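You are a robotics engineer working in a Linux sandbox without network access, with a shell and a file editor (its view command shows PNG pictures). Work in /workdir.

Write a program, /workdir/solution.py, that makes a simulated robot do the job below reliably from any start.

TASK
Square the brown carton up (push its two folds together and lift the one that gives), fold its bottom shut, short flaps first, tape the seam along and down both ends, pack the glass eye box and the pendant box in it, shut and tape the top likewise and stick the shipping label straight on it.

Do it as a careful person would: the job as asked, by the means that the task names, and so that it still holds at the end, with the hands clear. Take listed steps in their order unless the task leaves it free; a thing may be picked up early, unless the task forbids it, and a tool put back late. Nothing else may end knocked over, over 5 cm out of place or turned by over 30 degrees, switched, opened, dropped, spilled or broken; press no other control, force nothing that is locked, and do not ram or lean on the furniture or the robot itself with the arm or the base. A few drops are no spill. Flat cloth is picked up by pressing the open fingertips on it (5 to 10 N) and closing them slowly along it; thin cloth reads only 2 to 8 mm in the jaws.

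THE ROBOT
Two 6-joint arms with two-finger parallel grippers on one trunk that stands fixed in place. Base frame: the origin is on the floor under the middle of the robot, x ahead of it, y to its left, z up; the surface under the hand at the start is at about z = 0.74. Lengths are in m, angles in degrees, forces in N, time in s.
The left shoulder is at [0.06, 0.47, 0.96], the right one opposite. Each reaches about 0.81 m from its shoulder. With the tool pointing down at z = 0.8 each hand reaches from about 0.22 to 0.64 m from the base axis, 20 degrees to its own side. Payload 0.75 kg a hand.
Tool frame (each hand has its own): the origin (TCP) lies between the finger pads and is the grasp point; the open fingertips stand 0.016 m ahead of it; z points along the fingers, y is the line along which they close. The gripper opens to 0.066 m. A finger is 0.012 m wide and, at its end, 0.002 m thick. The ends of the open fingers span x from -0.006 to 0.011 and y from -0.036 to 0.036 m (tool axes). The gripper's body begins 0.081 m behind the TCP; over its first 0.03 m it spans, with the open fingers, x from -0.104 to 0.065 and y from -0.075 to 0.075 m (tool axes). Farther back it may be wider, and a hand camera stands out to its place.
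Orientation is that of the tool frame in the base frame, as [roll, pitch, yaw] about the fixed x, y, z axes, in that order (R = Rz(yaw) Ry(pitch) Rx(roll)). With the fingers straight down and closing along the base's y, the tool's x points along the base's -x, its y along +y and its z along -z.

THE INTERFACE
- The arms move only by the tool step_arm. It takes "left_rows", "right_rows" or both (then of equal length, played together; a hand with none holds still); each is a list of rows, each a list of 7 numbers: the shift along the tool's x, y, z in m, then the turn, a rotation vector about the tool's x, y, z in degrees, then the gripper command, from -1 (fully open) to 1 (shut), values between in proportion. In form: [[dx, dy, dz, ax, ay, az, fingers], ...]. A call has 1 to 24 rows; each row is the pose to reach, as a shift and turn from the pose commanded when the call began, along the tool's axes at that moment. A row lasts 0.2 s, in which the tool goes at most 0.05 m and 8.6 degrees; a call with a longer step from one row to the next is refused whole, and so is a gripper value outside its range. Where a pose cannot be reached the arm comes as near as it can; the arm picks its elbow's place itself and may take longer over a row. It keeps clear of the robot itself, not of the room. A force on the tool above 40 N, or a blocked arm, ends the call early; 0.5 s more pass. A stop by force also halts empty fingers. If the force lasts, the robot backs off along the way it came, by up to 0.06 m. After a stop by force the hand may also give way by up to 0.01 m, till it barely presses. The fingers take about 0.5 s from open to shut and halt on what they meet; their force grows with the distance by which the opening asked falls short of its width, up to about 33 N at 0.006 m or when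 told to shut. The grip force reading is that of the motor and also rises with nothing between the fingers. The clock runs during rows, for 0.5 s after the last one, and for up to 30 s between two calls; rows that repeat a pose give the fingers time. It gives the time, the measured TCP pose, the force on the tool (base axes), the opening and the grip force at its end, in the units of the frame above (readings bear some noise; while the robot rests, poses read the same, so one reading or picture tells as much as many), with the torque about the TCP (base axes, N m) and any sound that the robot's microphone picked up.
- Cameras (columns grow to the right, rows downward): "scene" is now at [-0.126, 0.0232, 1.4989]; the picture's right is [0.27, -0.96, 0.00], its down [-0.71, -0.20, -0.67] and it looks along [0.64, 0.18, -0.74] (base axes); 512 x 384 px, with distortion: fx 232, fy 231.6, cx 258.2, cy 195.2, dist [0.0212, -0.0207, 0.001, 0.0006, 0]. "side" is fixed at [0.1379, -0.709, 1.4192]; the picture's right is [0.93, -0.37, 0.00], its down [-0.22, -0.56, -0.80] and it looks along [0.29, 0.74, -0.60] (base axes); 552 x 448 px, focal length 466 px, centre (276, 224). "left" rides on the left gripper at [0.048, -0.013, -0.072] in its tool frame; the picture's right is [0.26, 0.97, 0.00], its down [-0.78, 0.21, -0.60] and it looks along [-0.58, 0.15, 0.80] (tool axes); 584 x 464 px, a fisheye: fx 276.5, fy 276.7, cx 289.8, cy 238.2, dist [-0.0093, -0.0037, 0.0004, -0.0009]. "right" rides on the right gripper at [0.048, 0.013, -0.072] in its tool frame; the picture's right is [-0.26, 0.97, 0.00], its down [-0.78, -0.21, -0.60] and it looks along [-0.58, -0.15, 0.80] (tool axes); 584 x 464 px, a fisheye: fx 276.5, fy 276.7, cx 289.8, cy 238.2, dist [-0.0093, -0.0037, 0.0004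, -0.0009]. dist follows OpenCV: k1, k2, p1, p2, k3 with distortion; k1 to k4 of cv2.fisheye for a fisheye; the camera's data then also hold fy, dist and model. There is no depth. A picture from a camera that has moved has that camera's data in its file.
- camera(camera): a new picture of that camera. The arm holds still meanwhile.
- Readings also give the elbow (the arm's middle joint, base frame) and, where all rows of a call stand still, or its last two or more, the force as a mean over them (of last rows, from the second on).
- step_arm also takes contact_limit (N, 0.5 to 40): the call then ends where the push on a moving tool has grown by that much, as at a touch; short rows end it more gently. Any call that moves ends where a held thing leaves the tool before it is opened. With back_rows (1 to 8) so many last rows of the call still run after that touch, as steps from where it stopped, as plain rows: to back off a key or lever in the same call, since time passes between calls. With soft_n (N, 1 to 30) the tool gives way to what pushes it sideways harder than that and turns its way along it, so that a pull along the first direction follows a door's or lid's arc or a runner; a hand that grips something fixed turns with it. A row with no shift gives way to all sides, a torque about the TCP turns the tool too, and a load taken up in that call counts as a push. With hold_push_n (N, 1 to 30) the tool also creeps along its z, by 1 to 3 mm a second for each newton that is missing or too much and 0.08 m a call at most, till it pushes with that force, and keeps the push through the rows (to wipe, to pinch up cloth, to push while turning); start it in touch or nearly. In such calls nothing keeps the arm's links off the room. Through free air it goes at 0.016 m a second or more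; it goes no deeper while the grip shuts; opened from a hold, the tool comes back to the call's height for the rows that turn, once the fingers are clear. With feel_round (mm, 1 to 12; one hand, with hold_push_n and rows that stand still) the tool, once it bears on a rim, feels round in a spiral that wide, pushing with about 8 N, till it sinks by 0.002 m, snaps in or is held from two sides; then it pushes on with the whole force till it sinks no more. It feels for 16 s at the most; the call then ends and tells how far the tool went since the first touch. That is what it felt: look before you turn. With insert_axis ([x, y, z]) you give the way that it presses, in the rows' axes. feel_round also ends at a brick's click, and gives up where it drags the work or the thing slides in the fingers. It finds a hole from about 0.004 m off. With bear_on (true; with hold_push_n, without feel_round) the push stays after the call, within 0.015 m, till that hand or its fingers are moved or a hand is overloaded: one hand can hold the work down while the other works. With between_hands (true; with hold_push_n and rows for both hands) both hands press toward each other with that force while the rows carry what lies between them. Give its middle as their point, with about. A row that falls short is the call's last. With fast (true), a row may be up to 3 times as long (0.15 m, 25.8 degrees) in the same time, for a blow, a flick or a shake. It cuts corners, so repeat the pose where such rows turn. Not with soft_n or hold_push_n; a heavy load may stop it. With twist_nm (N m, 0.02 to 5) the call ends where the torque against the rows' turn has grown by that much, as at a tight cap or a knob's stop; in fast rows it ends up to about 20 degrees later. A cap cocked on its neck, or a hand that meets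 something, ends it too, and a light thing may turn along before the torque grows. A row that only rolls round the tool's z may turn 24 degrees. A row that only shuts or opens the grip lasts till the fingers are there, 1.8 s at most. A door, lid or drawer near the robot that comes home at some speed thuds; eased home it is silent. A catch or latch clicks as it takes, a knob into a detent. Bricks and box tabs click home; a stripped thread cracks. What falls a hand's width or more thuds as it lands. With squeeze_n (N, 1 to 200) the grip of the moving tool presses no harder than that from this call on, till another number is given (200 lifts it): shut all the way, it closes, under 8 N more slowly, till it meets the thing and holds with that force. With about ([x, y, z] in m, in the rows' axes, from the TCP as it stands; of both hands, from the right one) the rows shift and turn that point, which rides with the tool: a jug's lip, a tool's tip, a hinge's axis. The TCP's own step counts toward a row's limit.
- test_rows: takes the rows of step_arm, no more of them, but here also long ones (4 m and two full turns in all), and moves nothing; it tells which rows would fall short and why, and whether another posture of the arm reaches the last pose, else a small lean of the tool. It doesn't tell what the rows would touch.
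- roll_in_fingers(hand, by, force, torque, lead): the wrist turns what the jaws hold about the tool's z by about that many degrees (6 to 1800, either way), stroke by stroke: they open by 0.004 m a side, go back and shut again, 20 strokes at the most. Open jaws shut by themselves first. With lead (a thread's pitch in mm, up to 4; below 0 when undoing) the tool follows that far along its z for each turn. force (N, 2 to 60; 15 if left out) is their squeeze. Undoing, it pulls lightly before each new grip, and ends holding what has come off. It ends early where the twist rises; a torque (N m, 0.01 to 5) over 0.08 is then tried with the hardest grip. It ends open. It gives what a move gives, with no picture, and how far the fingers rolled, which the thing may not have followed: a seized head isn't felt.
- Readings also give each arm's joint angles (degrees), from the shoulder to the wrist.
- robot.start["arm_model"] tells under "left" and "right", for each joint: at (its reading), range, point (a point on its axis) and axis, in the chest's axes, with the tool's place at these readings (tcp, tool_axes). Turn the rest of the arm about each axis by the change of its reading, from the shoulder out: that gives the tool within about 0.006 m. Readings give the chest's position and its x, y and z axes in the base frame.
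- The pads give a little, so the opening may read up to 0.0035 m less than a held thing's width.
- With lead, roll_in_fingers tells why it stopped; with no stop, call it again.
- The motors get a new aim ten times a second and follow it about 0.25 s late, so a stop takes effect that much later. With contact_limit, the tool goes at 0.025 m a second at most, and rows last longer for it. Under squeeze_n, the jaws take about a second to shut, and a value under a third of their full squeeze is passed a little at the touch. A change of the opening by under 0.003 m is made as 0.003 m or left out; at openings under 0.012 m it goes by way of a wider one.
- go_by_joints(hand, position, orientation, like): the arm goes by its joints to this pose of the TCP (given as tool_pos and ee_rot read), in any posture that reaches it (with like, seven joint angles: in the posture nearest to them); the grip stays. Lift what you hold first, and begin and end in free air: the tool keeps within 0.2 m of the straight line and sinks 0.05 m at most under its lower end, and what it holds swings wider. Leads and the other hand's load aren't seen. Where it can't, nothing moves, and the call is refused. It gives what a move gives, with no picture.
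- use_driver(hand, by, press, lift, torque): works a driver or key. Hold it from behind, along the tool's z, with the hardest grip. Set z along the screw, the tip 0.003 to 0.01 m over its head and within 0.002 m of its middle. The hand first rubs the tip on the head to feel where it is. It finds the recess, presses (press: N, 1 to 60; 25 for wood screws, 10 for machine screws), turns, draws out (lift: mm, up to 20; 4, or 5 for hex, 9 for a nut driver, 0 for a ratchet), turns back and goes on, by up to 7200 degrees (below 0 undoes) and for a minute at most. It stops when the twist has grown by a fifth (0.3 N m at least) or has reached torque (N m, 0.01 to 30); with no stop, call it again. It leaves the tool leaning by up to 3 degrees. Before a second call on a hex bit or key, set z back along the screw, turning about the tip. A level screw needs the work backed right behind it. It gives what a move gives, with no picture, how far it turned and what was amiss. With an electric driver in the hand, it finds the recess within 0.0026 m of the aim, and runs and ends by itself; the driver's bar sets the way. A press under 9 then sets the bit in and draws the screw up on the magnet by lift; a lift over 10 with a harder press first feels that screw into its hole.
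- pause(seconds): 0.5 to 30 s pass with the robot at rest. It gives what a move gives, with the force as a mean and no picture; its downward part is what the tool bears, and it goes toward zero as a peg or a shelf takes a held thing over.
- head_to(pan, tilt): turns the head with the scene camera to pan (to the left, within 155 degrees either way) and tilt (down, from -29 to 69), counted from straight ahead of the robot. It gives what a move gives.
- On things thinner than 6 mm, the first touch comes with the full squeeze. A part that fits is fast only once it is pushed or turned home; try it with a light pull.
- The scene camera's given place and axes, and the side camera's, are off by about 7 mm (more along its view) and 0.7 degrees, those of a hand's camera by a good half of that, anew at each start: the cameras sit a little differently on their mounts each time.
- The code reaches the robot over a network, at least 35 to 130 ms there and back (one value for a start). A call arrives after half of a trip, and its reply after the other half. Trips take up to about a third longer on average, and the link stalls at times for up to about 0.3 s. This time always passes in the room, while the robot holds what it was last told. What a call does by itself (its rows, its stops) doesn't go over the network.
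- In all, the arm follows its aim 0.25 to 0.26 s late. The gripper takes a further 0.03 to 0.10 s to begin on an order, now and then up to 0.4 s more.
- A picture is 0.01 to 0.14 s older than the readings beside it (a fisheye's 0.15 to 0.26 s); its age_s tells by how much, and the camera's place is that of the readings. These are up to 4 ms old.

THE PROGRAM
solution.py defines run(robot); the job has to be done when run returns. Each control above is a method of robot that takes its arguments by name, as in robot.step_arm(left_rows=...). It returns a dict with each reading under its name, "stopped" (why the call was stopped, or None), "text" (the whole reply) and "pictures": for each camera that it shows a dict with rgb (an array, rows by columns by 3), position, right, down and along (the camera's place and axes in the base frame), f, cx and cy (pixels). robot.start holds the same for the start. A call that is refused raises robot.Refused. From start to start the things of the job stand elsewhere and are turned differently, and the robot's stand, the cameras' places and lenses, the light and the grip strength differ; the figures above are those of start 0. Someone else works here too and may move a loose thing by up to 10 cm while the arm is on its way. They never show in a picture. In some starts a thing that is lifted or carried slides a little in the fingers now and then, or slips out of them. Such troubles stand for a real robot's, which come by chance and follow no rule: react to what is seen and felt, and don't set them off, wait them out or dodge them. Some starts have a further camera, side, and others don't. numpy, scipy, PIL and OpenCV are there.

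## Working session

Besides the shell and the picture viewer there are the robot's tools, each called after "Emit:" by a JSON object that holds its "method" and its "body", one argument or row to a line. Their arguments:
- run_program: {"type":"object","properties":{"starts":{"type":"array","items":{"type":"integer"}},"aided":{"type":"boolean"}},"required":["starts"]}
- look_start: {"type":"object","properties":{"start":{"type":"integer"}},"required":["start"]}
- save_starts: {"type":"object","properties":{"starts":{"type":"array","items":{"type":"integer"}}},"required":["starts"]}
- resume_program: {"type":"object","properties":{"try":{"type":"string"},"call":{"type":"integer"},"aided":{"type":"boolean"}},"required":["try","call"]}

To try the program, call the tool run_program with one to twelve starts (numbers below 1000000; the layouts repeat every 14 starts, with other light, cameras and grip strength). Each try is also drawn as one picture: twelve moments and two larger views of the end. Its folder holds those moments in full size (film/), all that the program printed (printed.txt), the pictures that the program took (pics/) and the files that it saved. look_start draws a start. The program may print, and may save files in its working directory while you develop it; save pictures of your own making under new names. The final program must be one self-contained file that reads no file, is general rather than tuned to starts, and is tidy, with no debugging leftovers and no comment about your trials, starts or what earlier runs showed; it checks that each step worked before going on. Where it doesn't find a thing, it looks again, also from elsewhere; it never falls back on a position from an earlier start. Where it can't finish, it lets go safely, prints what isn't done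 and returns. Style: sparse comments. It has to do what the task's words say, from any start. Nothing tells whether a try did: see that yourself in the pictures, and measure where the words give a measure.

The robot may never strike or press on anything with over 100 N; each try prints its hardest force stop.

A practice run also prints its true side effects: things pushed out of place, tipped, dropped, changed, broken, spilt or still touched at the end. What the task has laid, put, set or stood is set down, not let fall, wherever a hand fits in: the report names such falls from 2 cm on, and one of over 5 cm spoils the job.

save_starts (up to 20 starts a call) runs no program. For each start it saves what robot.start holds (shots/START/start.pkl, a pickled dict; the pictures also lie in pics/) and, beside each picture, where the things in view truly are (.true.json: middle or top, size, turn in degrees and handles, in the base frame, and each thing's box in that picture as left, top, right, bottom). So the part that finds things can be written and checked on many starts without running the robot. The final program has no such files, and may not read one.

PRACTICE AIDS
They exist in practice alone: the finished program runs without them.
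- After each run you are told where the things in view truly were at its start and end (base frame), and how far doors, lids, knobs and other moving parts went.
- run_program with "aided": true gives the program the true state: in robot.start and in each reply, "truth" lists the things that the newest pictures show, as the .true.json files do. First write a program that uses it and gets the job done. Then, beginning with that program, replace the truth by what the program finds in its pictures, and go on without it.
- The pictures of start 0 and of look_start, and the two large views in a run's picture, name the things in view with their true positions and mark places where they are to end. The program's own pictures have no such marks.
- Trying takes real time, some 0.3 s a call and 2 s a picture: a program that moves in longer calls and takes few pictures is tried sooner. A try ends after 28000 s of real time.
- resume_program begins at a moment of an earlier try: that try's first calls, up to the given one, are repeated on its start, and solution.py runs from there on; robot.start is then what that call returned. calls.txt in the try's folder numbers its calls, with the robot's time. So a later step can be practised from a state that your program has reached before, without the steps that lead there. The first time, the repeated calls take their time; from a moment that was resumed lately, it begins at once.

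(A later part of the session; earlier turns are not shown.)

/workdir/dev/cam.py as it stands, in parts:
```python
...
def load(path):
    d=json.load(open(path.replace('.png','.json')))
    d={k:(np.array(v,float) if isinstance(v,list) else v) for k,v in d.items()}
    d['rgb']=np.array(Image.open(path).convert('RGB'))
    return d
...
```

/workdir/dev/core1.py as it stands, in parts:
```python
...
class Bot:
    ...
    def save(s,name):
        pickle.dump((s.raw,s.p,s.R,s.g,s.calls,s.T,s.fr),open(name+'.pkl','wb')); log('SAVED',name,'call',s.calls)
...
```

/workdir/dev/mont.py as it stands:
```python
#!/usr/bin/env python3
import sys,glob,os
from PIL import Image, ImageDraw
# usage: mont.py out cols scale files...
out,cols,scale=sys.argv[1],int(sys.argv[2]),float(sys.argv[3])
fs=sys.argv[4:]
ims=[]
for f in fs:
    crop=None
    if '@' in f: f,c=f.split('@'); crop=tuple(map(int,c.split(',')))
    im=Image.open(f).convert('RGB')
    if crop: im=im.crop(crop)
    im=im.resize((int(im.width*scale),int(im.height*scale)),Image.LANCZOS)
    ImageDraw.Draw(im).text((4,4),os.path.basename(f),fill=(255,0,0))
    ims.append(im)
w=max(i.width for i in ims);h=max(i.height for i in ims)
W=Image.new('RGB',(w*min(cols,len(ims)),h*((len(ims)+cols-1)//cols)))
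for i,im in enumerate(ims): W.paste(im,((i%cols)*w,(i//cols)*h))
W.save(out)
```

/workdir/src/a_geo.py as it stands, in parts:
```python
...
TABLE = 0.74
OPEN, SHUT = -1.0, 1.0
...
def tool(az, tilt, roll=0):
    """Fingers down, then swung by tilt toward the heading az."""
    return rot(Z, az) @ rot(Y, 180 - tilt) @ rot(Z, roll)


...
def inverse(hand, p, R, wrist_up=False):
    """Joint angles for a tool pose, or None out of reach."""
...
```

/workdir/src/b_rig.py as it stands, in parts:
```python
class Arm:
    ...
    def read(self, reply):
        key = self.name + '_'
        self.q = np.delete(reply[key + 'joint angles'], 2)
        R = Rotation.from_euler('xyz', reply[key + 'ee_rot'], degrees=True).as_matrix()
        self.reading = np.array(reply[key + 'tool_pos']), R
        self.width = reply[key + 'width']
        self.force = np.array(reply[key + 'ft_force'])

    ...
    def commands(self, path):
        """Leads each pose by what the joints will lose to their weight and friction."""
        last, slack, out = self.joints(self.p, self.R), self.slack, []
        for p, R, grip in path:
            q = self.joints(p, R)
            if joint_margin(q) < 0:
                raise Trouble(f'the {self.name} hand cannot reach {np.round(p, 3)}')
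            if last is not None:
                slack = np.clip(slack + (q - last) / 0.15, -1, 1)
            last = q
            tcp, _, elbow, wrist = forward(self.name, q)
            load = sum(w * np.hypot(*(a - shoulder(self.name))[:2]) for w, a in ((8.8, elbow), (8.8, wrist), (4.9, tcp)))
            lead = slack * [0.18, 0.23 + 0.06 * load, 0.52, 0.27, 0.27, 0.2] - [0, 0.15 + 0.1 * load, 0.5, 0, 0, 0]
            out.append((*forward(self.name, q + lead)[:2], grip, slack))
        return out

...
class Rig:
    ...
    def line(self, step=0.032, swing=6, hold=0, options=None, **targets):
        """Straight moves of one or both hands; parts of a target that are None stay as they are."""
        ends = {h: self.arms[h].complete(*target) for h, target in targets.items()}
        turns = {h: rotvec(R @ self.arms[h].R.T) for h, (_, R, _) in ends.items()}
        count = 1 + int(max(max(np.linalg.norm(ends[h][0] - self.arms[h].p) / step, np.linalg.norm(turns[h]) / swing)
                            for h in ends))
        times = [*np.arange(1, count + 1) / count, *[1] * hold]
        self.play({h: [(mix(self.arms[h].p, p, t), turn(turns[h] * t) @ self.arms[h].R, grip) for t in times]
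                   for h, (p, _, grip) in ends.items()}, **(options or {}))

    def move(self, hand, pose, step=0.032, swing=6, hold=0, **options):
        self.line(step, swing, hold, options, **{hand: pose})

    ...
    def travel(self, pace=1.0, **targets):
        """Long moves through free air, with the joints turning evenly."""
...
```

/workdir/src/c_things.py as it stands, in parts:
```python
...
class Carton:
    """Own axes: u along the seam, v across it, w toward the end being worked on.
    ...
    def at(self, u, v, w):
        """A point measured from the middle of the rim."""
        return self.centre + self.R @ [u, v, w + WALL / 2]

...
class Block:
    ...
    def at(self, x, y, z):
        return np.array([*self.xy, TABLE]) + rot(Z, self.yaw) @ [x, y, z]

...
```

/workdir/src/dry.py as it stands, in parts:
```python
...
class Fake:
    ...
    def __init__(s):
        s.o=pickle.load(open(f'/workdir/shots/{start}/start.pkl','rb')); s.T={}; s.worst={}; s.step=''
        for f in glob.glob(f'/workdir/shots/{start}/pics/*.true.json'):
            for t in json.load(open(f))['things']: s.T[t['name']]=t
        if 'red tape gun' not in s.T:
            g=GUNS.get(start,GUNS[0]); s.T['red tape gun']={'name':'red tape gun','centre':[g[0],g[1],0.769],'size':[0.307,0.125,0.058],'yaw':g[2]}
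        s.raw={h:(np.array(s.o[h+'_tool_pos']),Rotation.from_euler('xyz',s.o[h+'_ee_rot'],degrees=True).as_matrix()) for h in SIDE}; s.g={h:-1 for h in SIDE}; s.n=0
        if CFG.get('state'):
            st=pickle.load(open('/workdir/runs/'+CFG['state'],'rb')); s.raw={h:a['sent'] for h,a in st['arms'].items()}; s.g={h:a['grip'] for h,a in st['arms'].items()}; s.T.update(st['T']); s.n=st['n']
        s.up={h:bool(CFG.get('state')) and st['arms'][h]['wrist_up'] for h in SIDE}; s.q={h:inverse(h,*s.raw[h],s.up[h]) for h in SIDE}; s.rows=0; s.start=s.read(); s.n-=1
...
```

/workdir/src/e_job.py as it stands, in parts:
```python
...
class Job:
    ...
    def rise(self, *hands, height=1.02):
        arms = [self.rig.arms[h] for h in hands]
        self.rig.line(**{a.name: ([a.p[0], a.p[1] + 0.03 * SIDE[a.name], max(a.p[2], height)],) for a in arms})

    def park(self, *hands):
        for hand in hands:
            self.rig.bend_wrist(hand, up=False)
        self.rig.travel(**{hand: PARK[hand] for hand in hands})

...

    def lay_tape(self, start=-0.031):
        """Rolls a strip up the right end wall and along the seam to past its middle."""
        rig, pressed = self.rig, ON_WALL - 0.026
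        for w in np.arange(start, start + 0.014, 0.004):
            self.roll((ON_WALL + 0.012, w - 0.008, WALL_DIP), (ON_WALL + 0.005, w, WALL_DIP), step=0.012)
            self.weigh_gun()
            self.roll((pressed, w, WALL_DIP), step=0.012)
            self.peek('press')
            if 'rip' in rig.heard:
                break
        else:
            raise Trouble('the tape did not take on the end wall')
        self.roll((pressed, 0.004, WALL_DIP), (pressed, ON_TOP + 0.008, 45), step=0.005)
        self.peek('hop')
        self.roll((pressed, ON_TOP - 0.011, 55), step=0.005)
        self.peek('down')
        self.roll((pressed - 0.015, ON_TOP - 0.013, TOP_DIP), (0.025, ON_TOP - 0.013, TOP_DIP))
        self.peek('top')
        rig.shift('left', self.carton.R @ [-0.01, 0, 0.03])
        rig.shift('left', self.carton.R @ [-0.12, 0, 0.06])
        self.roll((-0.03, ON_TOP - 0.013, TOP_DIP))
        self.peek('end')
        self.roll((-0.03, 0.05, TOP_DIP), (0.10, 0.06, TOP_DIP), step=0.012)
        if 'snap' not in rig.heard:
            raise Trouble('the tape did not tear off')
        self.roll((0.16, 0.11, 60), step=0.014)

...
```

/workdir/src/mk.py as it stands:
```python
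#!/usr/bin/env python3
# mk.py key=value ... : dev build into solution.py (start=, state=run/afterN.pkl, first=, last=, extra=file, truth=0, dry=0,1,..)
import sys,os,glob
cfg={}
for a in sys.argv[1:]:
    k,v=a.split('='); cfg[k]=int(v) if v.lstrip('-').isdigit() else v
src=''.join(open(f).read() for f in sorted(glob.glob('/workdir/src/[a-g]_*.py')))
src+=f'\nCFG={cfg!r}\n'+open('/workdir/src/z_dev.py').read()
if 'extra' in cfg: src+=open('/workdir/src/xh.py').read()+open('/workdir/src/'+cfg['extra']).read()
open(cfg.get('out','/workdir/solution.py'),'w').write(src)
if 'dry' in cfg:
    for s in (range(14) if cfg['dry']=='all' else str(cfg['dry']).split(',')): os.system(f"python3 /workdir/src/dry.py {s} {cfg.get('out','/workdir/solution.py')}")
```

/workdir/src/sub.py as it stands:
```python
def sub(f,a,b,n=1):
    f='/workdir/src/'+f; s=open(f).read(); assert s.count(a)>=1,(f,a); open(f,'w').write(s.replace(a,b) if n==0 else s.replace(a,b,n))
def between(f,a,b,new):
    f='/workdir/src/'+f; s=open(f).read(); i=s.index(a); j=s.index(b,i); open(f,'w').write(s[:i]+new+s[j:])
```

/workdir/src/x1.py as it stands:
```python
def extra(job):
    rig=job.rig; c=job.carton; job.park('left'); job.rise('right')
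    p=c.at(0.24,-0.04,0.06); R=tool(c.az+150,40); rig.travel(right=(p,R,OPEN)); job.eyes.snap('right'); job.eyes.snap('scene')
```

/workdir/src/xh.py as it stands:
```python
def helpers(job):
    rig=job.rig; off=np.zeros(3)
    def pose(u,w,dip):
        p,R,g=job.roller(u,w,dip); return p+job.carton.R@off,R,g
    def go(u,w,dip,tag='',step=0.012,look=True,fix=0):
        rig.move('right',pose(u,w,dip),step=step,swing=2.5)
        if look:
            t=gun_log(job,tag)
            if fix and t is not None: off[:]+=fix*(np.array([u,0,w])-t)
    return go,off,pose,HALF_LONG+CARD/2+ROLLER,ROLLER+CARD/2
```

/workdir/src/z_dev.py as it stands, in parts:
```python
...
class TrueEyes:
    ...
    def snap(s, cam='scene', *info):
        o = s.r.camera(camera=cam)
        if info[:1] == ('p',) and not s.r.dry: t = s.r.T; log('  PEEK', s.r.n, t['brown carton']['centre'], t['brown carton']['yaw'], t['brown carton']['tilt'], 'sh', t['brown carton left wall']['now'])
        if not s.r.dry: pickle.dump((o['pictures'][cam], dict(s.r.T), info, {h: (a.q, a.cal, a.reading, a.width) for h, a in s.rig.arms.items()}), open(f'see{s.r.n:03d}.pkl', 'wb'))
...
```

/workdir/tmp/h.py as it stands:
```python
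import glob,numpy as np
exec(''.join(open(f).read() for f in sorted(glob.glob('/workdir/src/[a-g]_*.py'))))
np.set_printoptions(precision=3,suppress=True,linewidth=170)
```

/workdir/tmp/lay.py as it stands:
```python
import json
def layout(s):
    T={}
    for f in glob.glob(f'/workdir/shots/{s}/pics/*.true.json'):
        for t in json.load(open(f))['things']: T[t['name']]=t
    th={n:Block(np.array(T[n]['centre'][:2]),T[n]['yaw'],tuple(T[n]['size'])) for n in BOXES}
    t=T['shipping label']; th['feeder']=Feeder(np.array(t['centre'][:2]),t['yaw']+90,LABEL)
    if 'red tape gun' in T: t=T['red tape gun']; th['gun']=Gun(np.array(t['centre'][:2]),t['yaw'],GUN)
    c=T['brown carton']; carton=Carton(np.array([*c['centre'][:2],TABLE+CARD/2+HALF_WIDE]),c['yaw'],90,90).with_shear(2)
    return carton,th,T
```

Emit:
{"method": "resume_program", "body": {
  "try": "085_start0",
  "call": 459,
  "aided": true
}}

```text
start 0: the program ran to its end; ended at 878 s after 56 calls; force stops 0; side effects: none; picture: runs/087_start0/film.png
truly, at the start (base frame, m): brown carton middle [0.412, -0.028, 0.742], turned -90.0 degrees; glass eye box middle [0.297, 0.156, 0.765], turned -52.0 degrees; brown carton inside top [0.375, -0.028, 0.836], turned -90.0 degrees; pendant box middle [0.402, 0.206, 0.76], turned 94.0 degrees; shipping label middle [0.51, 0.18, 0.815], turned -90.0 degrees; brown carton left bottom flap middle [0.326, -0.015, 0.749], turned to 0.0 degrees (shut 90.0, open 0.0); brown carton front bottom flap middle [0.322, -0.028, 0.742], turned to 0.0 degrees (shut 90.0, open 0.0); brown carton left wall middle [0.412, -0.015, 0.749], turned to 2.0 degrees (shut 90.0, open 0.0); brown carton back bottom flap middle [0.322, -0.212, 0.752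], turned to 0.0 degrees (shut 90.0, open 0.0); brown carton back wall middle [0.412, -0.212, 0.752], turned to 178.0 degrees (shut 90.0, open 0.0); brown carton right bottom flap middle [0.326, -0.225, 0.745], turned to -0.0 degrees (shut 90.0, open 0.0); brown carton left top flap middle [0.498, -0.015, 0.749], turned to 0.0 degrees (shut 90.0, open 0.0); brown carton front top flap middle [0.502, -0.028, 0.742], turned to 0.0 degrees (shut 90.0, open 0.0); brown carton right wall middle [0.412, -0.225, 0.745], turned to 2.0 degrees (shut 90.0, open 0.0); brown carton back top flap middle [0.502, -0.212, 0.752], turned to 0.0 degrees (shut 90.0, open 0.0); brown carton right top flap middle [0.498, -0.225, 0.745], turned to -0.0 degrees (shut 90.0, open 0.0)
truly, at the end (base frame, m): brown carton middle [0.448, -0.007, 0.785], turned -44.0 degrees; glass eye box middle [0.343, -0.05, 0.772], turned -133.0 degrees; brown carton inside top [0.382, -0.075, 0.748], turned -44.0 degrees; pendant box middle [0.392, -0.118, 0.767], turned 45.0 degrees; shipping label middle [0.51, 0.18, 0.815], turned -90.0 degrees; brown carton left top flap middle [0.341, -0.034, 0.824], turned to 89.9 degrees (shut 90.0, open 0.0); brown carton front top flap middle [0.415, -0.041, 0.828], turned to 89.8 degrees (shut 90.0, open 0.0); brown carton back top flap middle [0.352, -0.112, 0.828], turned to 90.2 degrees (shut 90.0, open 0.0); brown carton left wall middle [0.307, -0.002, 0.785], turned to 88.9 degrees (shut 90.0, open 0.0); brown carton right top flap middle [0.426, -0.118, 0.824], turned to 89.9 degrees (shut 90.0, open 0.0); brown carton left bottom flap middle [0.341, -0.034, 0.745], turned to 89.7 degrees (shut 90.0, open 0.0); brown carton back wall middle [0.319,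 -0.145, 0.785], turned to 91.1 degrees (shut 90.0, open 0.0); brown carton front bottom flap middle [0.415, -0.041, 0.742], turned to 90.0 degrees (shut 90.0, open 0.0); brown carton back bottom flap middle [0.352, -0.112, 0.742], turned to 90.0 degrees (shut 90.0, open 0.0); brown carton right bottom flap middle [0.426, -0.118, 0.745], turned to 89.7 degrees (shut 90.0, open 0.0); brown carton right wall middle [0.46, -0.151, 0.785], turned to 88.9 degrees (shut 90.0, open 0.0)
truly, parts that move: brown carton left bottom flap turns from 90 (shut) to 0 (open) degrees: 0 at the start, 0 to 89.8 on the way, 89.7 at the end; brown carton front bottom flap turns from 90 (shut) to 0 (open) degrees: 0 at the start, 0 to 90 on the way, 90 at the end; brown carton left wall turns from 90 (shut) to 0 (open) degrees: 2 at the start, 2 to 88.9 on the way, 88.9 at the end; brown carton back bottom flap turns from 90 (shut) to 0 (open) degrees: 0 at the start, 0 to 90 on the way, 90 at the end; brown carton back wall turns from 90 (shut) to 0 (open) degrees: 178 at the start, 91.1 to 178 on the way, 91.1 at the end; brown carton right bottom flap turns from 90 (shut) to 0 (open) degrees: -0 at the start, -0 to 89.8 on the way, 89.7 at the end; brown carton left top flap turns from 90 (shut) to 0 (open) degrees: 0 at the start, -21.7 to 95.2 on the way, 89.9 at the end; brown carton front top flap turns from 90 (shut) to 0 (open) degrees: 0 at the start, 0 to 90.3 on the way, 89.8 at the end
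```

```bash
cd /workdir; W=170 ./lg 'STEP|SEE|GUN|ERROR|SAVED|#|stop'; d=$(ls -dt runs/*/ | head -1); python3 dev/mont.py tmp/m.png 2 2 $(ls $d/pics/*right.png | tail -1)@230,30,490,270 $(ls $d/pics/*scene.png|tail -1)@200,120,460,300
```

```text
/workdir/runs/087_start0/
STEP 26 lay_tape
462 781s r(603,-259,920) e8,-21,-10 r3 F10,-3,-6 w21.6 # rip 
  GUN 463 press true 119,-6,-31 dip41 | model 117,0,-28 | cmd 92,5,-9 | j1 -2.0 F9,5,-6 w21.6 c397,-78 az-46 F90 K90 rip
464 784s r(592,-248,995) e-1,0,-14 r2 F6,0,-6 w21.9 # rip 
  GUN 465 hop true 102,2,15 dip50 | model 94,-1,25 | cmd 92,5,41 | j1 0.0 F4,4,-6 w21.9 c397,-78 az-46 F90 K90 rip
  GUN 467 down true 95,5,13 dip56 | model 91,3,18 | cmd 92,5,20 | j1 -0.2 F5,5,-2 w21.6 c397,-78 az-46 F90 K90 
468 790s r(485,-139,1034) e2,-2,0 r1 F4,2,1 w21.6 # rip, rip 
  GUN 469 top true 27,7,12 dip76 | model 23,6,15 | cmd 25,5,14 | j1 -0.4 F2,4,1 w21.6 c397,-78 az-46 F90 K90 rip, rip
472 794s r(446,-100,1034) e1,-1,0 r1 F4,2,1 w21.6 # rip 
  GUN 473 end true -28,6,13 dip76 | model -33,5,15 | cmd -30,5,14 | j1 -0.3 F2,4,1 w21.6 c397,-78 az-46 F90 K90 rip
474 798s r(537,-192,1094) e1,-2,-6 r1 F-4,-2,-6 w21.6 # snap 
SAVED after26 call 475
STEP 27 put_gun_back
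SAVED after27 call 484
STEP 28 half_turn
  SEE 492 (387,-76,785) az-81.4 sh88.9 L90 R90 F90 K90 foot [294. -92. 785.] tilt 90
  SEE 501 (386,-76,785) az-172.2 sh88.8 L90 R90 F90 K90 foot [371.  17. 785.] tilt 90
  SEE 509 (384,-76,785) az-224.2 sh88.9 L90 R90 F90 K90 foot [448.  -7. 785.] tilt 90
  SEE 514 (384,-76,785) az-44.2 sh88.9 L90 R90 F90 K90 foot [448.  -7. 785.] tilt 90
ERROR Refused('row 1 steps farther than a row can; nothing moved') half_turn:853 seat:782 move:303 line:299 play:1046 play:282 g:1042 call:67 _answer:53ls: cannot access 'runs/087_start0//pics/*right.png': No such file or directory
Traceback (most recent call last):
  File "/workdir/dev/mont.py", line 11, in <module>
    im=Image.open(f).convert('RGB')
       ~~~~~~~~~~^^^
FileNotFoundError: [Errno 2] No such file or directory: ''
```

View /workdir/tmp/m.png

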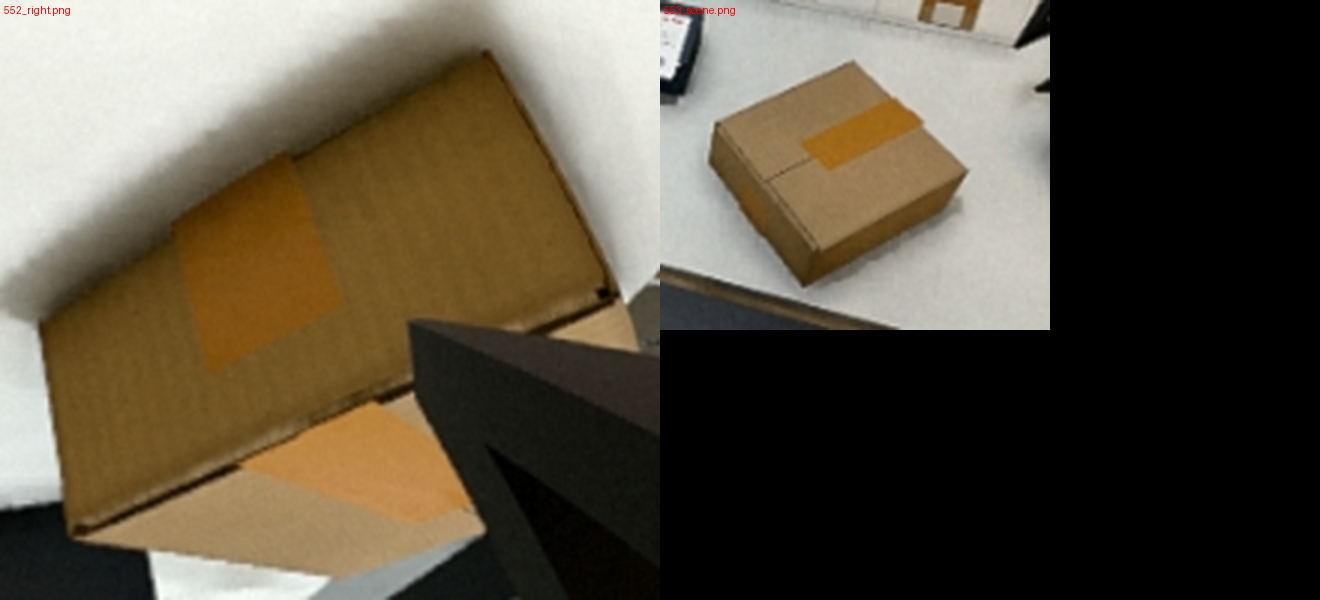

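```bash
cd /workdir; W=170 ./lg | tail -9; tail -4 runs/087_start0/calls.txt | cut -c1-400; sed -n 780,783p solution.py
```

```text
   BOX p [-35.  24.  25.] y89 t0 g [48.  9. 30.] y-89 t0
510 870s r(394,-252,1020) e0,0,-1 r0 F1,1,-2 w65.6  
511 873s r(300,-330,1050) e-1,-1,0 r0 F4,1,1 w65.6  
512 876s l(332,-25,878) e-1,-1,0 r0 F-4,6,0 w65.9  
513 877s l(330,-26,896) e1,-1,-1 r0 F0,-1,-2 w65.9  
  SEE 514 (384,-76,785) az-44.2 sh88.9 L90 R90 F90 K90 foot [448.  -7. 785.] tilt 90
   BOX p [ 35. -24.  25.] y89 t0 g [-48.  -9.  30.] y-89 t0
515 0s l(330,-26,896) e1,-1,-1 r0 F0,-1,-2 w65.9  
ERROR Refused('row 1 steps farther than a row can; nothing moved') half_turn:853 seat:782 move:303 line:299 play:1046 play:282 g:1042 call:67 _answer:53
511 872.6 s step_arm
512 876.5 s step_arm
513 877.3 s step_arm
514 877.4 s camera
        rig.move('left', (rig.left.true_pose()[0] + 0.018 * Z,))
        self.look()
        rig.move('left', self.holder(0.018))
        rig.press('left', self.holder(-0.004), 0.011)
```

```bash
cd /workdir/src; cat > /tmp/ed.py <<'EOF'
exec(open('/workdir/src/sub.py').read())
sub('b_rig.py',"slack = np.clip(slack + (q - last) / 0.15, -1, 1)","slack = np.clip(slack + np.clip((q - last) / 0.15, -1, 1), -1, 1)")
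sub('b_rig.py',"""        count = 1 + int(max(max(np.linalg.norm(ends[h][0] - self.arms[h].p) / step, np.linalg.norm(turns[h]) / swing)
                            for h in ends))""","""        count = 1 + int(max(max(np.linalg.norm(ends[h][0] - self.arms[h].p) / step, np.linalg.norm(turns[h]) / swing, 1)
                            for h in ends))""")
sub('e_job.py',"def lay_tape(self, start=-0.031)","def lay_tape(self, start=-0.034)")
sub('dry.py',"s.T.update(st['T']); s.n=st['n']","s.T.update({k:v for k,v in st['T'].items() if 'gun' not in k}); s.n=st['n']")
EOF
python3 /tmp/ed.py; python3 mk.py start=0 state=087_start0/after27.pkl last=32 extra=x1.py dry=0
```

```text
[0] calls 571 t 446 
  29:take_gun: R table=-2@528 
  32:put_gun_back: R table=-1@563
```

Emit:
{"method": "resume_program", "body": {
  "try": "087_start0",
  "call": 484,
  "aided": true
}}

```text
start 0: the program ran to its end; ended at 968 s after 81 calls; force stops 0; side effects: none; picture: runs/088_start0/film.png
truly, at the start (base frame, m): brown carton middle [0.412, -0.028, 0.742], turned -90.0 degrees; glass eye box middle [0.297, 0.156, 0.765], turned -52.0 degrees; brown carton inside top [0.375, -0.028, 0.836], turned -90.0 degrees; pendant box middle [0.402, 0.206, 0.76], turned 94.0 degrees; shipping label middle [0.51, 0.18, 0.815], turned -90.0 degrees; brown carton left bottom flap middle [0.326, -0.015, 0.749], turned to 0.0 degrees (shut 90.0, open 0.0); brown carton front bottom flap middle [0.322, -0.028, 0.742], turned to 0.0 degrees (shut 90.0, open 0.0); brown carton left wall middle [0.412, -0.015, 0.749], turned to 2.0 degrees (shut 90.0, open 0.0); brown carton back bottom flap middle [0.322, -0.212, 0.752], turned to 0.0 degrees (shut 90.0, open 0.0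); brown carton back wall middle [0.412, -0.212, 0.752], turned to 178.0 degrees (shut 90.0, open 0.0); brown carton right bottom flap middle [0.326, -0.225, 0.745], turned to -0.0 degrees (shut 90.0, open 0.0); brown carton left top flap middle [0.498, -0.015, 0.749], turned to 0.0 degrees (shut 90.0, open 0.0); brown carton front top flap middle [0.502, -0.028, 0.742], turned to 0.0 degrees (shut 90.0, open 0.0); brown carton right wall middle [0.412, -0.225, 0.745], turned to 2.0 degrees (shut 90.0, open 0.0); brown carton back top flap middle [0.502, -0.212, 0.752], turned to 0.0 degrees (shut 90.0, open 0.0); brown carton right top flap middle [0.498, -0.225, 0.745], turned to -0.0 degrees (shut 90.0, open 0.0)
truly, at the end (base frame, m): brown carton middle [0.448, -0.008, 0.785], turned -44.0 degrees; shipping label middle [0.51, 0.18, 0.815], turned -90.0 degrees; brown carton right wall middle [0.461, -0.151, 0.785], turned to 89.0 degrees (shut 90.0, open 0.0); red tape gun middle [0.48, -0.421, 0.769], turned 7.0 degrees; brown carton right top flap middle [0.426, -0.119, 0.824], turned to 90.0 degrees (shut 90.0, open 0.0); brown carton right bottom flap middle [0.426, -0.119, 0.745], turned to 89.8 degrees (shut 90.0, open 0.0); brown carton back top flap middle [0.352, -0.112, 0.828], turned to 90.1 degrees (shut 90.0, open 0.0); brown carton front top flap middle [0.416, -0.042, 0.828], turned to 90.2 degrees (shut 90.0, open 0.0); brown carton back wall middle [0.319, -0.146, 0.785], turned to 91.0 degrees (shut 90.0, open 0.0); brown carton left top flap middle [0.341, -0.035, 0.824], turned to 90.0 degrees (shut 90.0, open 0.0); leaflet middle [0.809, -0.12, 0.873], turned -90.0 degrees; brown carton left wall middle [0.307, -0.003, 0.785], turned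 to 89.0 degrees (shut 90.0, open 0.0); label feeder middle [0.536, 0.18, 0.777], turned -90.0 degrees
truly, parts that move: brown carton left bottom flap turns from 90 (shut) to 0 (open) degrees: 0 at the start, 0 to 0 on the way, 0 at the end; brown carton front bottom flap turns from 90 (shut) to 0 (open) degrees: 0 at the start, 0 to 0 on the way, 0 at the end; brown carton left wall turns from 90 (shut) to 0 (open) degrees: 2 at the start, 2 to 89 on the way, 89 at the end; brown carton back bottom flap turns from 90 (shut) to 0 (open) degrees: 0 at the start, 0 to 0 on the way, 0 at the end; brown carton back wall turns from 90 (shut) to 0 (open) degrees: 178 at the start, 91 to 178 on the way, 91 at the end; brown carton right bottom flap turns from 90 (shut) to 0 (open) degrees: -0 at the start, -0 to 89.8 on the way, 89.8 at the end; brown carton left top flap turns from 90 (shut) to 0 (open) degrees: 0 at the start, 0 to 90 on the way, 90 at the end; brown carton front top flap turns from 90 (shut) to 0 (open) degrees: 0 at the start, 0 to 90.2 on the way, 90.2 at the end
```

```bash
cd /workdir; W=170 ./lg 'STEP|GUN|ERROR|SAVED|#|stop'; d=$(ls -dt runs/*/ | head -1); python3 dev/mont.py tmp/m.png 2 2 $(ls $d/pics/*right.png | tail -1)@230,30,490,270 $(ls $d/pics/*scene.png|tail -1)@200,120,460,300
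```

```text
/workdir/runs/088_start0/
STEP 28 half_turn
SAVED after28 call 517
STEP 29 take_gun
SAVED after29 call 526
STEP 30 bring_gun
SAVED after30 call 534
STEP 31 lay_tape
537 917s r(595,-259,914) e7,-20,-8 r3 F10,-4,-6 w21.6 # rip 
  GUN 538 press true 120,-5,-37 dip41 | model 117,-1,-32 | cmd 94,5,-15 | j1 -1.9 F10,4,-6 w21.6 c384,-78 az-44 F90 K90 rip
539 920s r(584,-248,992) e0,-2,-12 r1 F7,0,-6 w21.6 # rip 
  GUN 540 hop true 103,-2,17 dip48 | model 98,0,23 | cmd 94,6,38 | j1 -0.2 F5,5,-6 w21.6 c384,-78 az-44 F90 K90 rip
  GUN 542 down true 94,0,14 dip55 | model 93,3,14 | cmd 94,6,18 | j1 -0.1 F5,4,-2 w21.6 c384,-78 az-44 F90 K90 
543 926s r(474,-140,1034) e2,-3,-1 r1 F4,2,2 w21.6 # rip, rip 
  GUN 544 top true 26,3,12 dip75 | model 26,7,13 | cmd 26,7,13 | j1 -0.5 F2,4,2 w21.6 c384,-78 az-44 F90 K90 rip, rip
547 930s r(435,-102,1034) e-1,-1,-2 r1 F4,3,1 w21.6 # rip, rip 
  GUN 548 end true -32,3,13 dip74 | model -32,5,13 | cmd -29,7,13 | j1 -0.2 F1,5,1 w21.6 c384,-77 az-44 F90 K90 rip, rip
549 934s r(528,-192,1094) e-1,-2,-8 r1 F-4,-1,-6 w21.6 # snap 
SAVED after31 call 550
STEP 32 put_gun_back
SAVED after32 call 560
```

View /workdir/tmp/m.png

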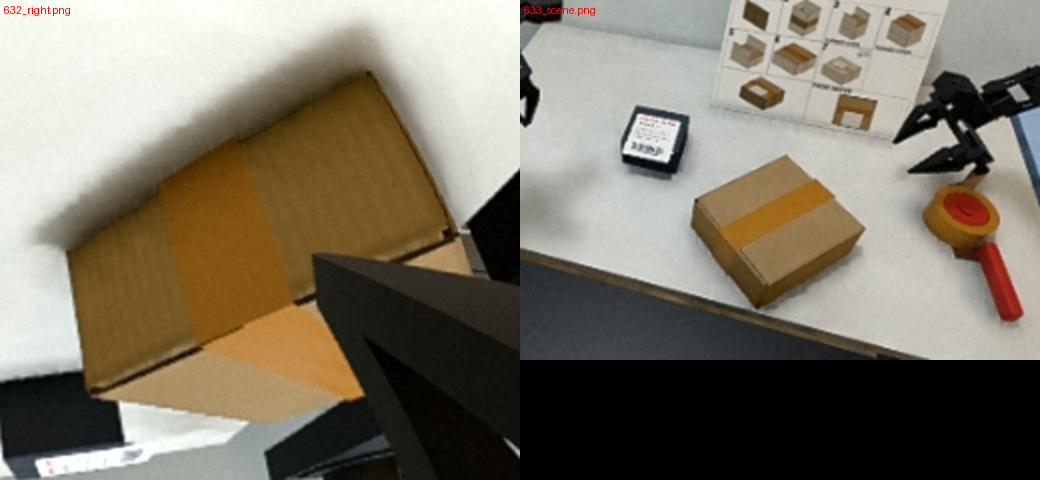

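```bash
cd /workdir/src; cat > x1.py <<'EOF'
def extra(job):
    rig=job.rig; job.park('left'); job.rise('right')
    for p,t in (((0.70,-0.12,0.87),75),((0.70,-0.17,0.83),75),((0.70,-0.07,0.83),75)):
        rig.move('right',(np.array([0.6,-0.15,0.95]),tool(0,60),OPEN)); rig.move('right',(np.array(p),tool(0,t),OPEN)); job.eyes.snap('right')
    rig.move('right',(np.array([0.6,-0.15,0.95]),tool(0,60),OPEN)); job.park('right')
    f=job.things['feeder']
    rig.travel(left=(f.at(-0.13,0,0.16),tool(f.yaw,25),OPEN)); job.eyes.snap('left')
    rig.travel(left=(f.at(-0.06,0.13,0.09),tool(f.yaw-75,55),OPEN)); job.eyes.snap('left')
EOF
python3 mk.py start=0 state=088_start0/after32.pkl first=99 extra=x1.py dry=0 cc=1
```

```text
ERROR  Trouble('the right hand cannot reach [ 0.7  -0.07  0.83]') extra:1166 move:303 line:299 play:1046 play:275 commands:205
[0] calls 569 t 351 
  : R leaflet=-5@564
```

```bash
cd /workdir/src; sed -i 's/(((0.70,-0.12,0.87),75),((0.70,-0.17,0.83),75),((0.70,-0.07,0.83),75))/(((0.66,-0.15,0.85),62),((0.66,-0.15,0.79),62))/' x1.py; python3 mk.py start=0 state=088_start0/after32.pkl first=99 extra=x1.py dry=0 cc=1
```

```text
[0] calls 574 t 363
```

Emit:
{"method": "resume_program", "body": {
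  "try": "088_start0",
  "call": 560,
  "aided": true
}}

```text
start 0: the program ran to its end; ended at 986 s after 14 calls; force stops 0; side effects: none; picture: runs/089_start0/film.png
truly, at the start (base frame, m): brown carton middle [0.412, -0.028, 0.742], turned -90.0 degrees; glass eye box middle [0.297, 0.156, 0.765], turned -52.0 degrees; brown carton inside top [0.375, -0.028, 0.836], turned -90.0 degrees; pendant box middle [0.402, 0.206, 0.76], turned 94.0 degrees; shipping label middle [0.51, 0.18, 0.815], turned -90.0 degrees; brown carton left bottom flap middle [0.326, -0.015, 0.749], turned to 0.0 degrees (shut 90.0, open 0.0); brown carton front bottom flap middle [0.322, -0.028, 0.742], turned to 0.0 degrees (shut 90.0, open 0.0); brown carton left wall middle [0.412, -0.015, 0.749], turned to 2.0 degrees (shut 90.0, open 0.0); brown carton back bottom flap middle [0.322, -0.212, 0.752], turned to 0.0 degrees (shut 90.0, open 0.0); brown carton back wall middle [0.412, -0.212, 0.752], turned to 178.0 degrees (shut 90.0, open 0.0); brown carton right bottom flap middle [0.326, -0.225, 0.745], turned to -0.0 degrees (shut 90.0, open 0.0); brown carton left top flap middle [0.498, -0.015, 0.749], turned to 0.0 degrees (shut 90.0, open 0.0); brown carton front top flap middle [0.502, -0.028, 0.742], turned to 0.0 degrees (shut 90.0, open 0.0); brown carton right wall middle [0.412, -0.225, 0.745], turned to 2.0 degrees (shut 90.0, open 0.0); brown carton back top flap middle [0.502, -0.212, 0.752], turned to 0.0 degrees (shut 90.0, open 0.0); brown carton right top flap middle [0.498, -0.225, 0.745], turned to -0.0 degrees (shut 90.0, open 0.0)
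truly, at the end (base frame, m): brown carton middle [0.448, -0.008, 0.785], turned -44.0 degrees; shipping label middle [0.51, 0.18, 0.815], turned -90.0 degrees; label feeder middle [0.536, 0.18, 0.777], turned -90.0 degrees; brown carton back top flap middle [0.352, -0.112, 0.828], turned to 90.1 degrees (shut 90.0, open 0.0); brown carton back wall middle [0.319, -0.146, 0.785], turned to 91.0 degrees (shut 90.0, open 0.0); brown carton right top flap middle [0.426, -0.119, 0.824], turned to 90.0 degrees (shut 90.0, open 0.0); brown carton left wall middle [0.307, -0.003, 0.785], turned to 89.0 degrees (shut 90.0, open 0.0); brown carton front top flap middle [0.416, -0.042, 0.828], turned to 90.2 degrees (shut 90.0, open 0.0); brown carton right wall middle [0.461, -0.151, 0.785], turned to 89.0 degrees (shut 90.0, open 0.0); red tape gun middle [0.48, -0.421, 0.769], turned 7.0 degrees; brown carton left top flap middle [0.341, -0.035, 0.824], turned to 90.0 degrees (shut 90.0, open 0.0); brown carton front bottom flap middle [0.416, -0.042, 0.742], turned to 90.0 degrees (shut 90.0, open 0.0)
truly, parts that move: brown carton left bottom flap turns from 90 (shut) to 0 (open) degrees: 0 at the start, 0 to 89.7 on the way, 89.7 at the end; brown carton front bottom flap turns from 90 (shut) to 0 (open) degrees: 0 at the start, 0 to 90 on the way, 90 at the end; brown carton left wall turns from 90 (shut) to 0 (open) degrees: 2 at the start, 2 to 89 on the way, 89 at the end; brown carton back bottom flap turns from 90 (shut) to 0 (open) degrees: 0 at the start, 0 to 0 on the way, 0 at the end; brown carton back wall turns from 90 (shut) to 0 (open) degrees: 178 at the start, 91 to 178 on the way, 91 at the end; brown carton right bottom flap turns from 90 (shut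) to 0 (open) degrees: -0 at the start, -0 to -0 on the way, -0 at the end; brown carton left top flap turns from 90 (shut) to 0 (open) degrees: 0 at the start, 0 to 90 on the way, 90 at the end; brown carton front top flap turns from 90 (shut) to 0 (open) degrees: 0 at the start, 0 to 90.2 on the way, 90.2 at the end
```

```bash
cd /workdir; W=170 ./lg 'ERROR|stop'; d=$(ls -dt runs/*/ | head -1); ls $d/pics/*.png; python3 - <<EOF
from PIL import Image
import glob
f=sorted(glob.glob('$d/pics/*.png'))
ims=[Image.open(x).rotate(180) for x in f]
W=Image.new('RGB',(584*2,464*2))
for i,m in enumerate(ims): W.paste(m,(584*(i%2),464*(i//2)))
W.save('tmp/m.png')
EOF
```

```text
/workdir/runs/089_start0/
runs/089_start0//pics/638_right.png
runs/089_start0//pics/641_right.png
runs/089_start0//pics/645_left.png
runs/089_start0//pics/647_left.png
```

View /workdir/tmp/m.png

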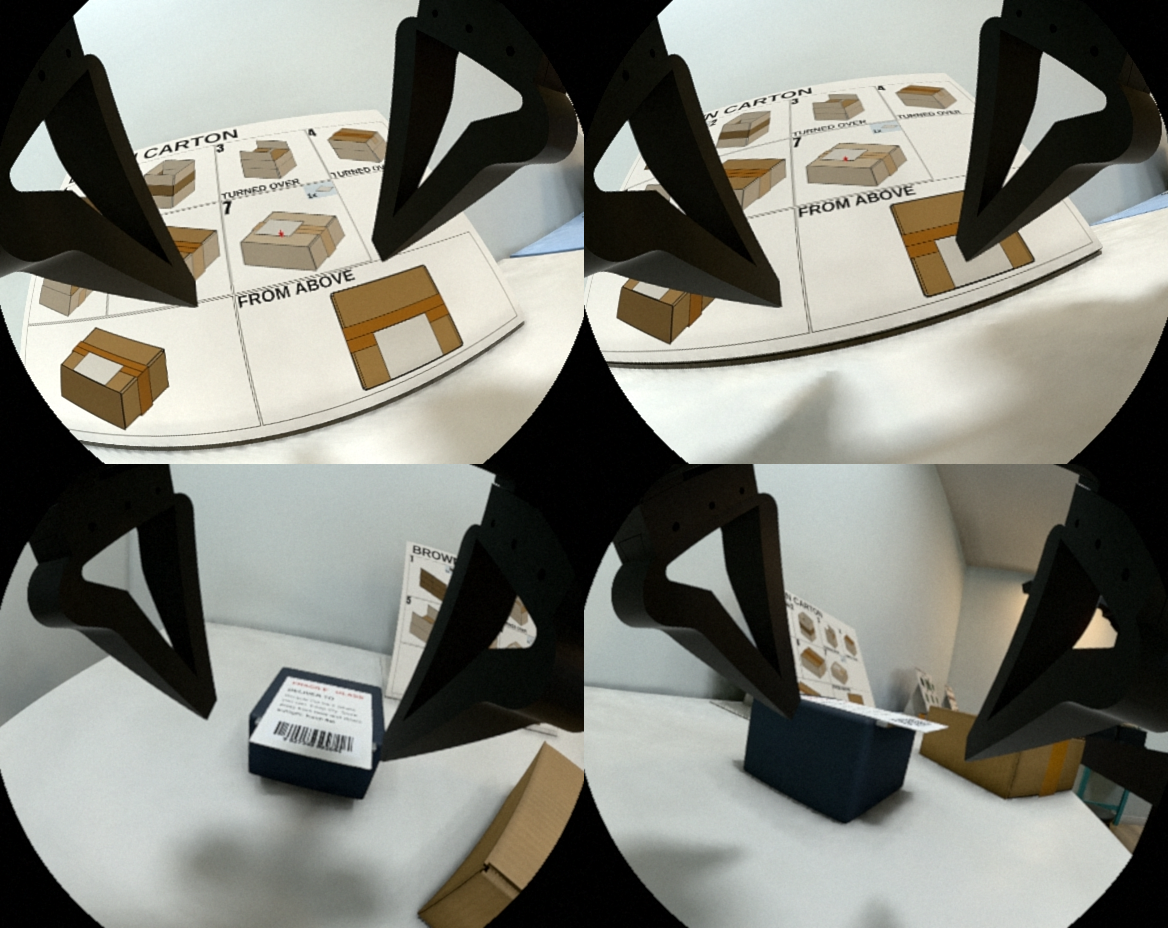

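```bash
cd /workdir; cat dev/cam.py | head -40; python3 - <<'EOF'
import cv2,numpy as np,json
f='runs/089_start0/pics/638_right'; j=json.load(open(f+'.json')); print(j)
im=cv2.imread(f+'.png'); K=np.array([[j['f'],0,j['cx']],[0,j['fy'],j['cy']],[0,0,1]]); D=np.array(j['dist'])
P=np.array([[300,0,400],[0,300,400],[0,0,1.]])
pts=np.array([[583-331,463-295],[583-426,463-265],[583-462,463-346],[583-365,463-390]],float)
u=cv2.fisheye.undistortPoints(pts[None],K,D)[0]
dst=np.array([[500,500],[500+321,500],[500+321,500+286],[500,500+286]],float)
H=cv2.getPerspectiveTransform(dst.astype('f'),u.astype('f'))
g=np.stack(np.meshgrid(np.arange(-400,900,1.3),np.arange(0,850,1.3)),-1); s=g.shape
n=cv2.perspectiveTransform(g.reshape(1,-1,2),H); px=cv2.fisheye.distortPoints(n,K,D).reshape(s).astype('f')
cv2.imwrite('tmp/m.png',cv2.remap(im,px[...,0],px[...,1],cv2.INTER_CUBIC))
EOF
```

```text
import numpy as np, json, cv2, pickle, os
from PIL import Image
from scipy.spatial.transform import Rotation as Rot
def load(path):
    d=json.load(open(path.replace('.png','.json')))
    d={k:(np.array(v,float) if isinstance(v,list) else v) for k,v in d.items()}
    d['rgb']=np.array(Image.open(path).convert('RGB'))
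    return d
def axes(c):
    A=np.c_[c['right'],c['down'],c['along']]
    u,_,v=np.linalg.svd(A); return u@v
def project(c,P,R=None,t=None):
    R=axes(c) if R is None else R; t=c['position'] if t is None else t
    q=(np.asarray(P,float)-t)@R
    x,y,z=q[...,0],q[...,1],q[...,2]
    m=c.get('model'); k=c.get('dist')
    if m=='fisheye':
        r=np.hypot(x,y)+1e-12; th=np.arctan2(r,z); t2=th*th
        td=th*(1+t2*(k[0]+t2*(k[1]+t2*(k[2]+t2*k[3]))))
        a,b=x/r*td,y/r*td
    else:
        a,b=x/z,y/z
        if m=='radial':
            r2=a*a+b*b; s=1+r2*(k[0]+r2*(k[1]+r2*k[4]))
            a,b=a*s+2*k[2]*a*b+k[3]*(r2+2*a*a), b*s+k[2]*(r2+2*b*b)+2*k[3]*a*b
    return np.stack([c['f']*a+c['cx'],c.get('fy',c['f'])*b+c['cy']],-1)
def ray(c,uv,R=None):
    R=axes(c) if R is None else R
    uv=np.asarray(uv,float)
    a=(uv[...,0]-c['cx'])/c['f']; b=(uv[...,1]-c['cy'])/c.get('fy',c['f'])
    m=c.get('model'); k=c.get('dist')
    if m=='fisheye':
        td=np.hypot(a,b)+1e-12; th=td.copy()
        for _ in range(8):
            t2=th*th; th=td/(1+t2*(k[0]+t2*(k[1]+t2*(k[2]+t2*k[3]))))
        d=np.stack([np.sin(th)*a/td,np.sin(th)*b/td,np.cos(th)],-1)
    else:
        x,y=a,b
        if m=='radial':
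            for _ in range(8):
{'position': [0.5787, -0.1432, 0.8377], 'right': [0.0959, 0.9883, 0.1187], 'down': [-0.1766, -0.1004, 0.9791], 'along': [0.9796, -0.1149, 0.1649], 'f': 276.5, 'cx': 289.8, 'cy': 238.2, 'fy': 276.7, 'dist': [-0.0093, -0.0037, 0.0004, -0.0009], 'model': 'fisheye', 'age_s': 0.238}
```

View /workdir/tmp/m.png

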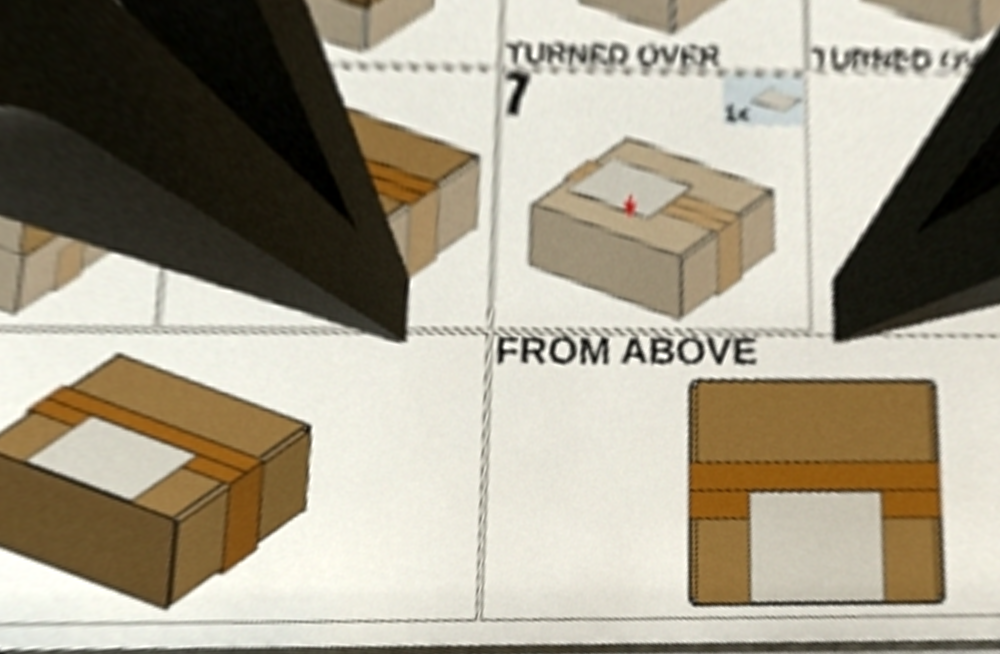

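```bash
cd /workdir; cat > /workdir/tmp/s.py <<'EOF'
exec(open('/workdir/tmp/h.py').read()); exec(open('/workdir/tmp/lay.py').read())
for s in range(14):
    c,th,T=layout(s); f=th['feeder']; out=[]
    for roll in (90,-90):
      for up in (False,True):
        qs=[inverse('left',f.at(-0.057-b,0,0.075+z),tool(f.yaw,70,roll),up) for b,z in ((0.04,0.1),(0.04,0),(0,0),(0.0,0.06))]
        out.append(f'{min(map(joint_margin,qs)):.0f}'+str(np.round(qs[2][3:]).astype(int).tolist()))
    print(s,np.round(f.xy,2),f.yaw,*out)
C=Carton(np.array([0.385,-0.075,TABLE+0.047]),-45)
for v in (-0.04,0.04):
  for roll in (90,-90):
      for up in (False,True): print(v,roll,up,[np.round(inverse('left',C.at(-0.057,v,0.01),tool(-45,t,roll),up)[3:]) for t in (70,55)])
EOF
python3 /workdir/tmp/s.py
```

```text
0 [0.51 0.18] 0.0 31[-115, 58, 67] 31[65, -58, -113] 31[-115, 58, -113] 31[65, -58, 67]
1 [0.58 0.18] 16.0 21[-93, 61, 46] 21[87, -61, -134] 21[-93, 61, -134] 21[87, -61, 46]
2 [0.51 0.29] -24.0 0[175, 65, 91] 25[-5, -65, -89] 0[175, 65, -89] 25[-5, -65, 91]
3 [0.56 0.2 ] -25.0 3[-172, 51, 87] 34[8, -51, -93] 3[-172, 51, -93] 34[8, -51, 87]
4 [0.53 0.16] -8.0 31[-128, 53, 70] 31[52, -53, -110] 31[-128, 53, -110] 31[52, -53, 70]
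5 [0.57 0.22] 15.0 25[-100, 59, 54] 25[80, -59, -126] 25[-100, 59, -126] 25[80, -59, 54]
6 [0.5  0.18] -20.0 23[-152, 58, 83] 36[28, -58, -97] 23[-152, 58, -97] 36[28, -58, 83]
7 [0.51 0.18] 0.0 31[-115, 58, 67] 31[65, -58, -113] 31[-115, 58, -113] 31[65, -58, 67]
8 [0.51 0.18] 0.0 31[-115, 58, 67] 31[65, -58, -113] 31[-115, 58, -113] 31[65, -58, 67]
9 [0.46 0.18] 0.0 33[-110, 62, 70] 33[70, -62, -110] 33[-110, 62, -110] 33[70, -62, 70]
10 [0.56 0.18] 0.0 29[-118, 53, 63] 29[62, -53, -117] 29[-118, 53, -117] 29[62, -53, 63]
11 [0.53 0.22] 0.0 33[-123, 57, 71] 33[57, -57, -109] 33[-123, 57, -109] 33[57, -57, 71]
12 [0.51 0.18] 0.0 31[-115, 58, 67] 31[65, -58, -113] 31[-115, 58, -113] 31[65, -58, 67]
13 [0.46 0.28] 0.0 30[-127, 66, 84] 30[53, -66, -96] 30[-127, 66, -96] 30[53, -66, 84]
-0.04 90 False [array([-137.,   40.,   64.]), array([-106.,   22.,   34.])]
-0.04 90 True [array([  43.,  -40., -116.]), array([  74.,  -22., -146.])]
-0.04 -90 False [array([-137.,   40., -116.]), array([-106.,   22., -146.])]
-0.04 -90 True [array([ 43., -40.,  64.]), array([ 74., -22.,  34.])]
0.04 90 False [array([-154.,   40.,   76.]), array([-132.,   18.,   53.])]
0.04 90 True [array([  26.,  -40., -104.]), array([  48.,  -18., -127.])]
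0.04 -90 False [array([-154.,   40., -104.]), array([-132.,   18., -127.])]
0.04 -90 True [array([ 26., -40.,  76.]), array([ 48., -18.,  53.])]
```

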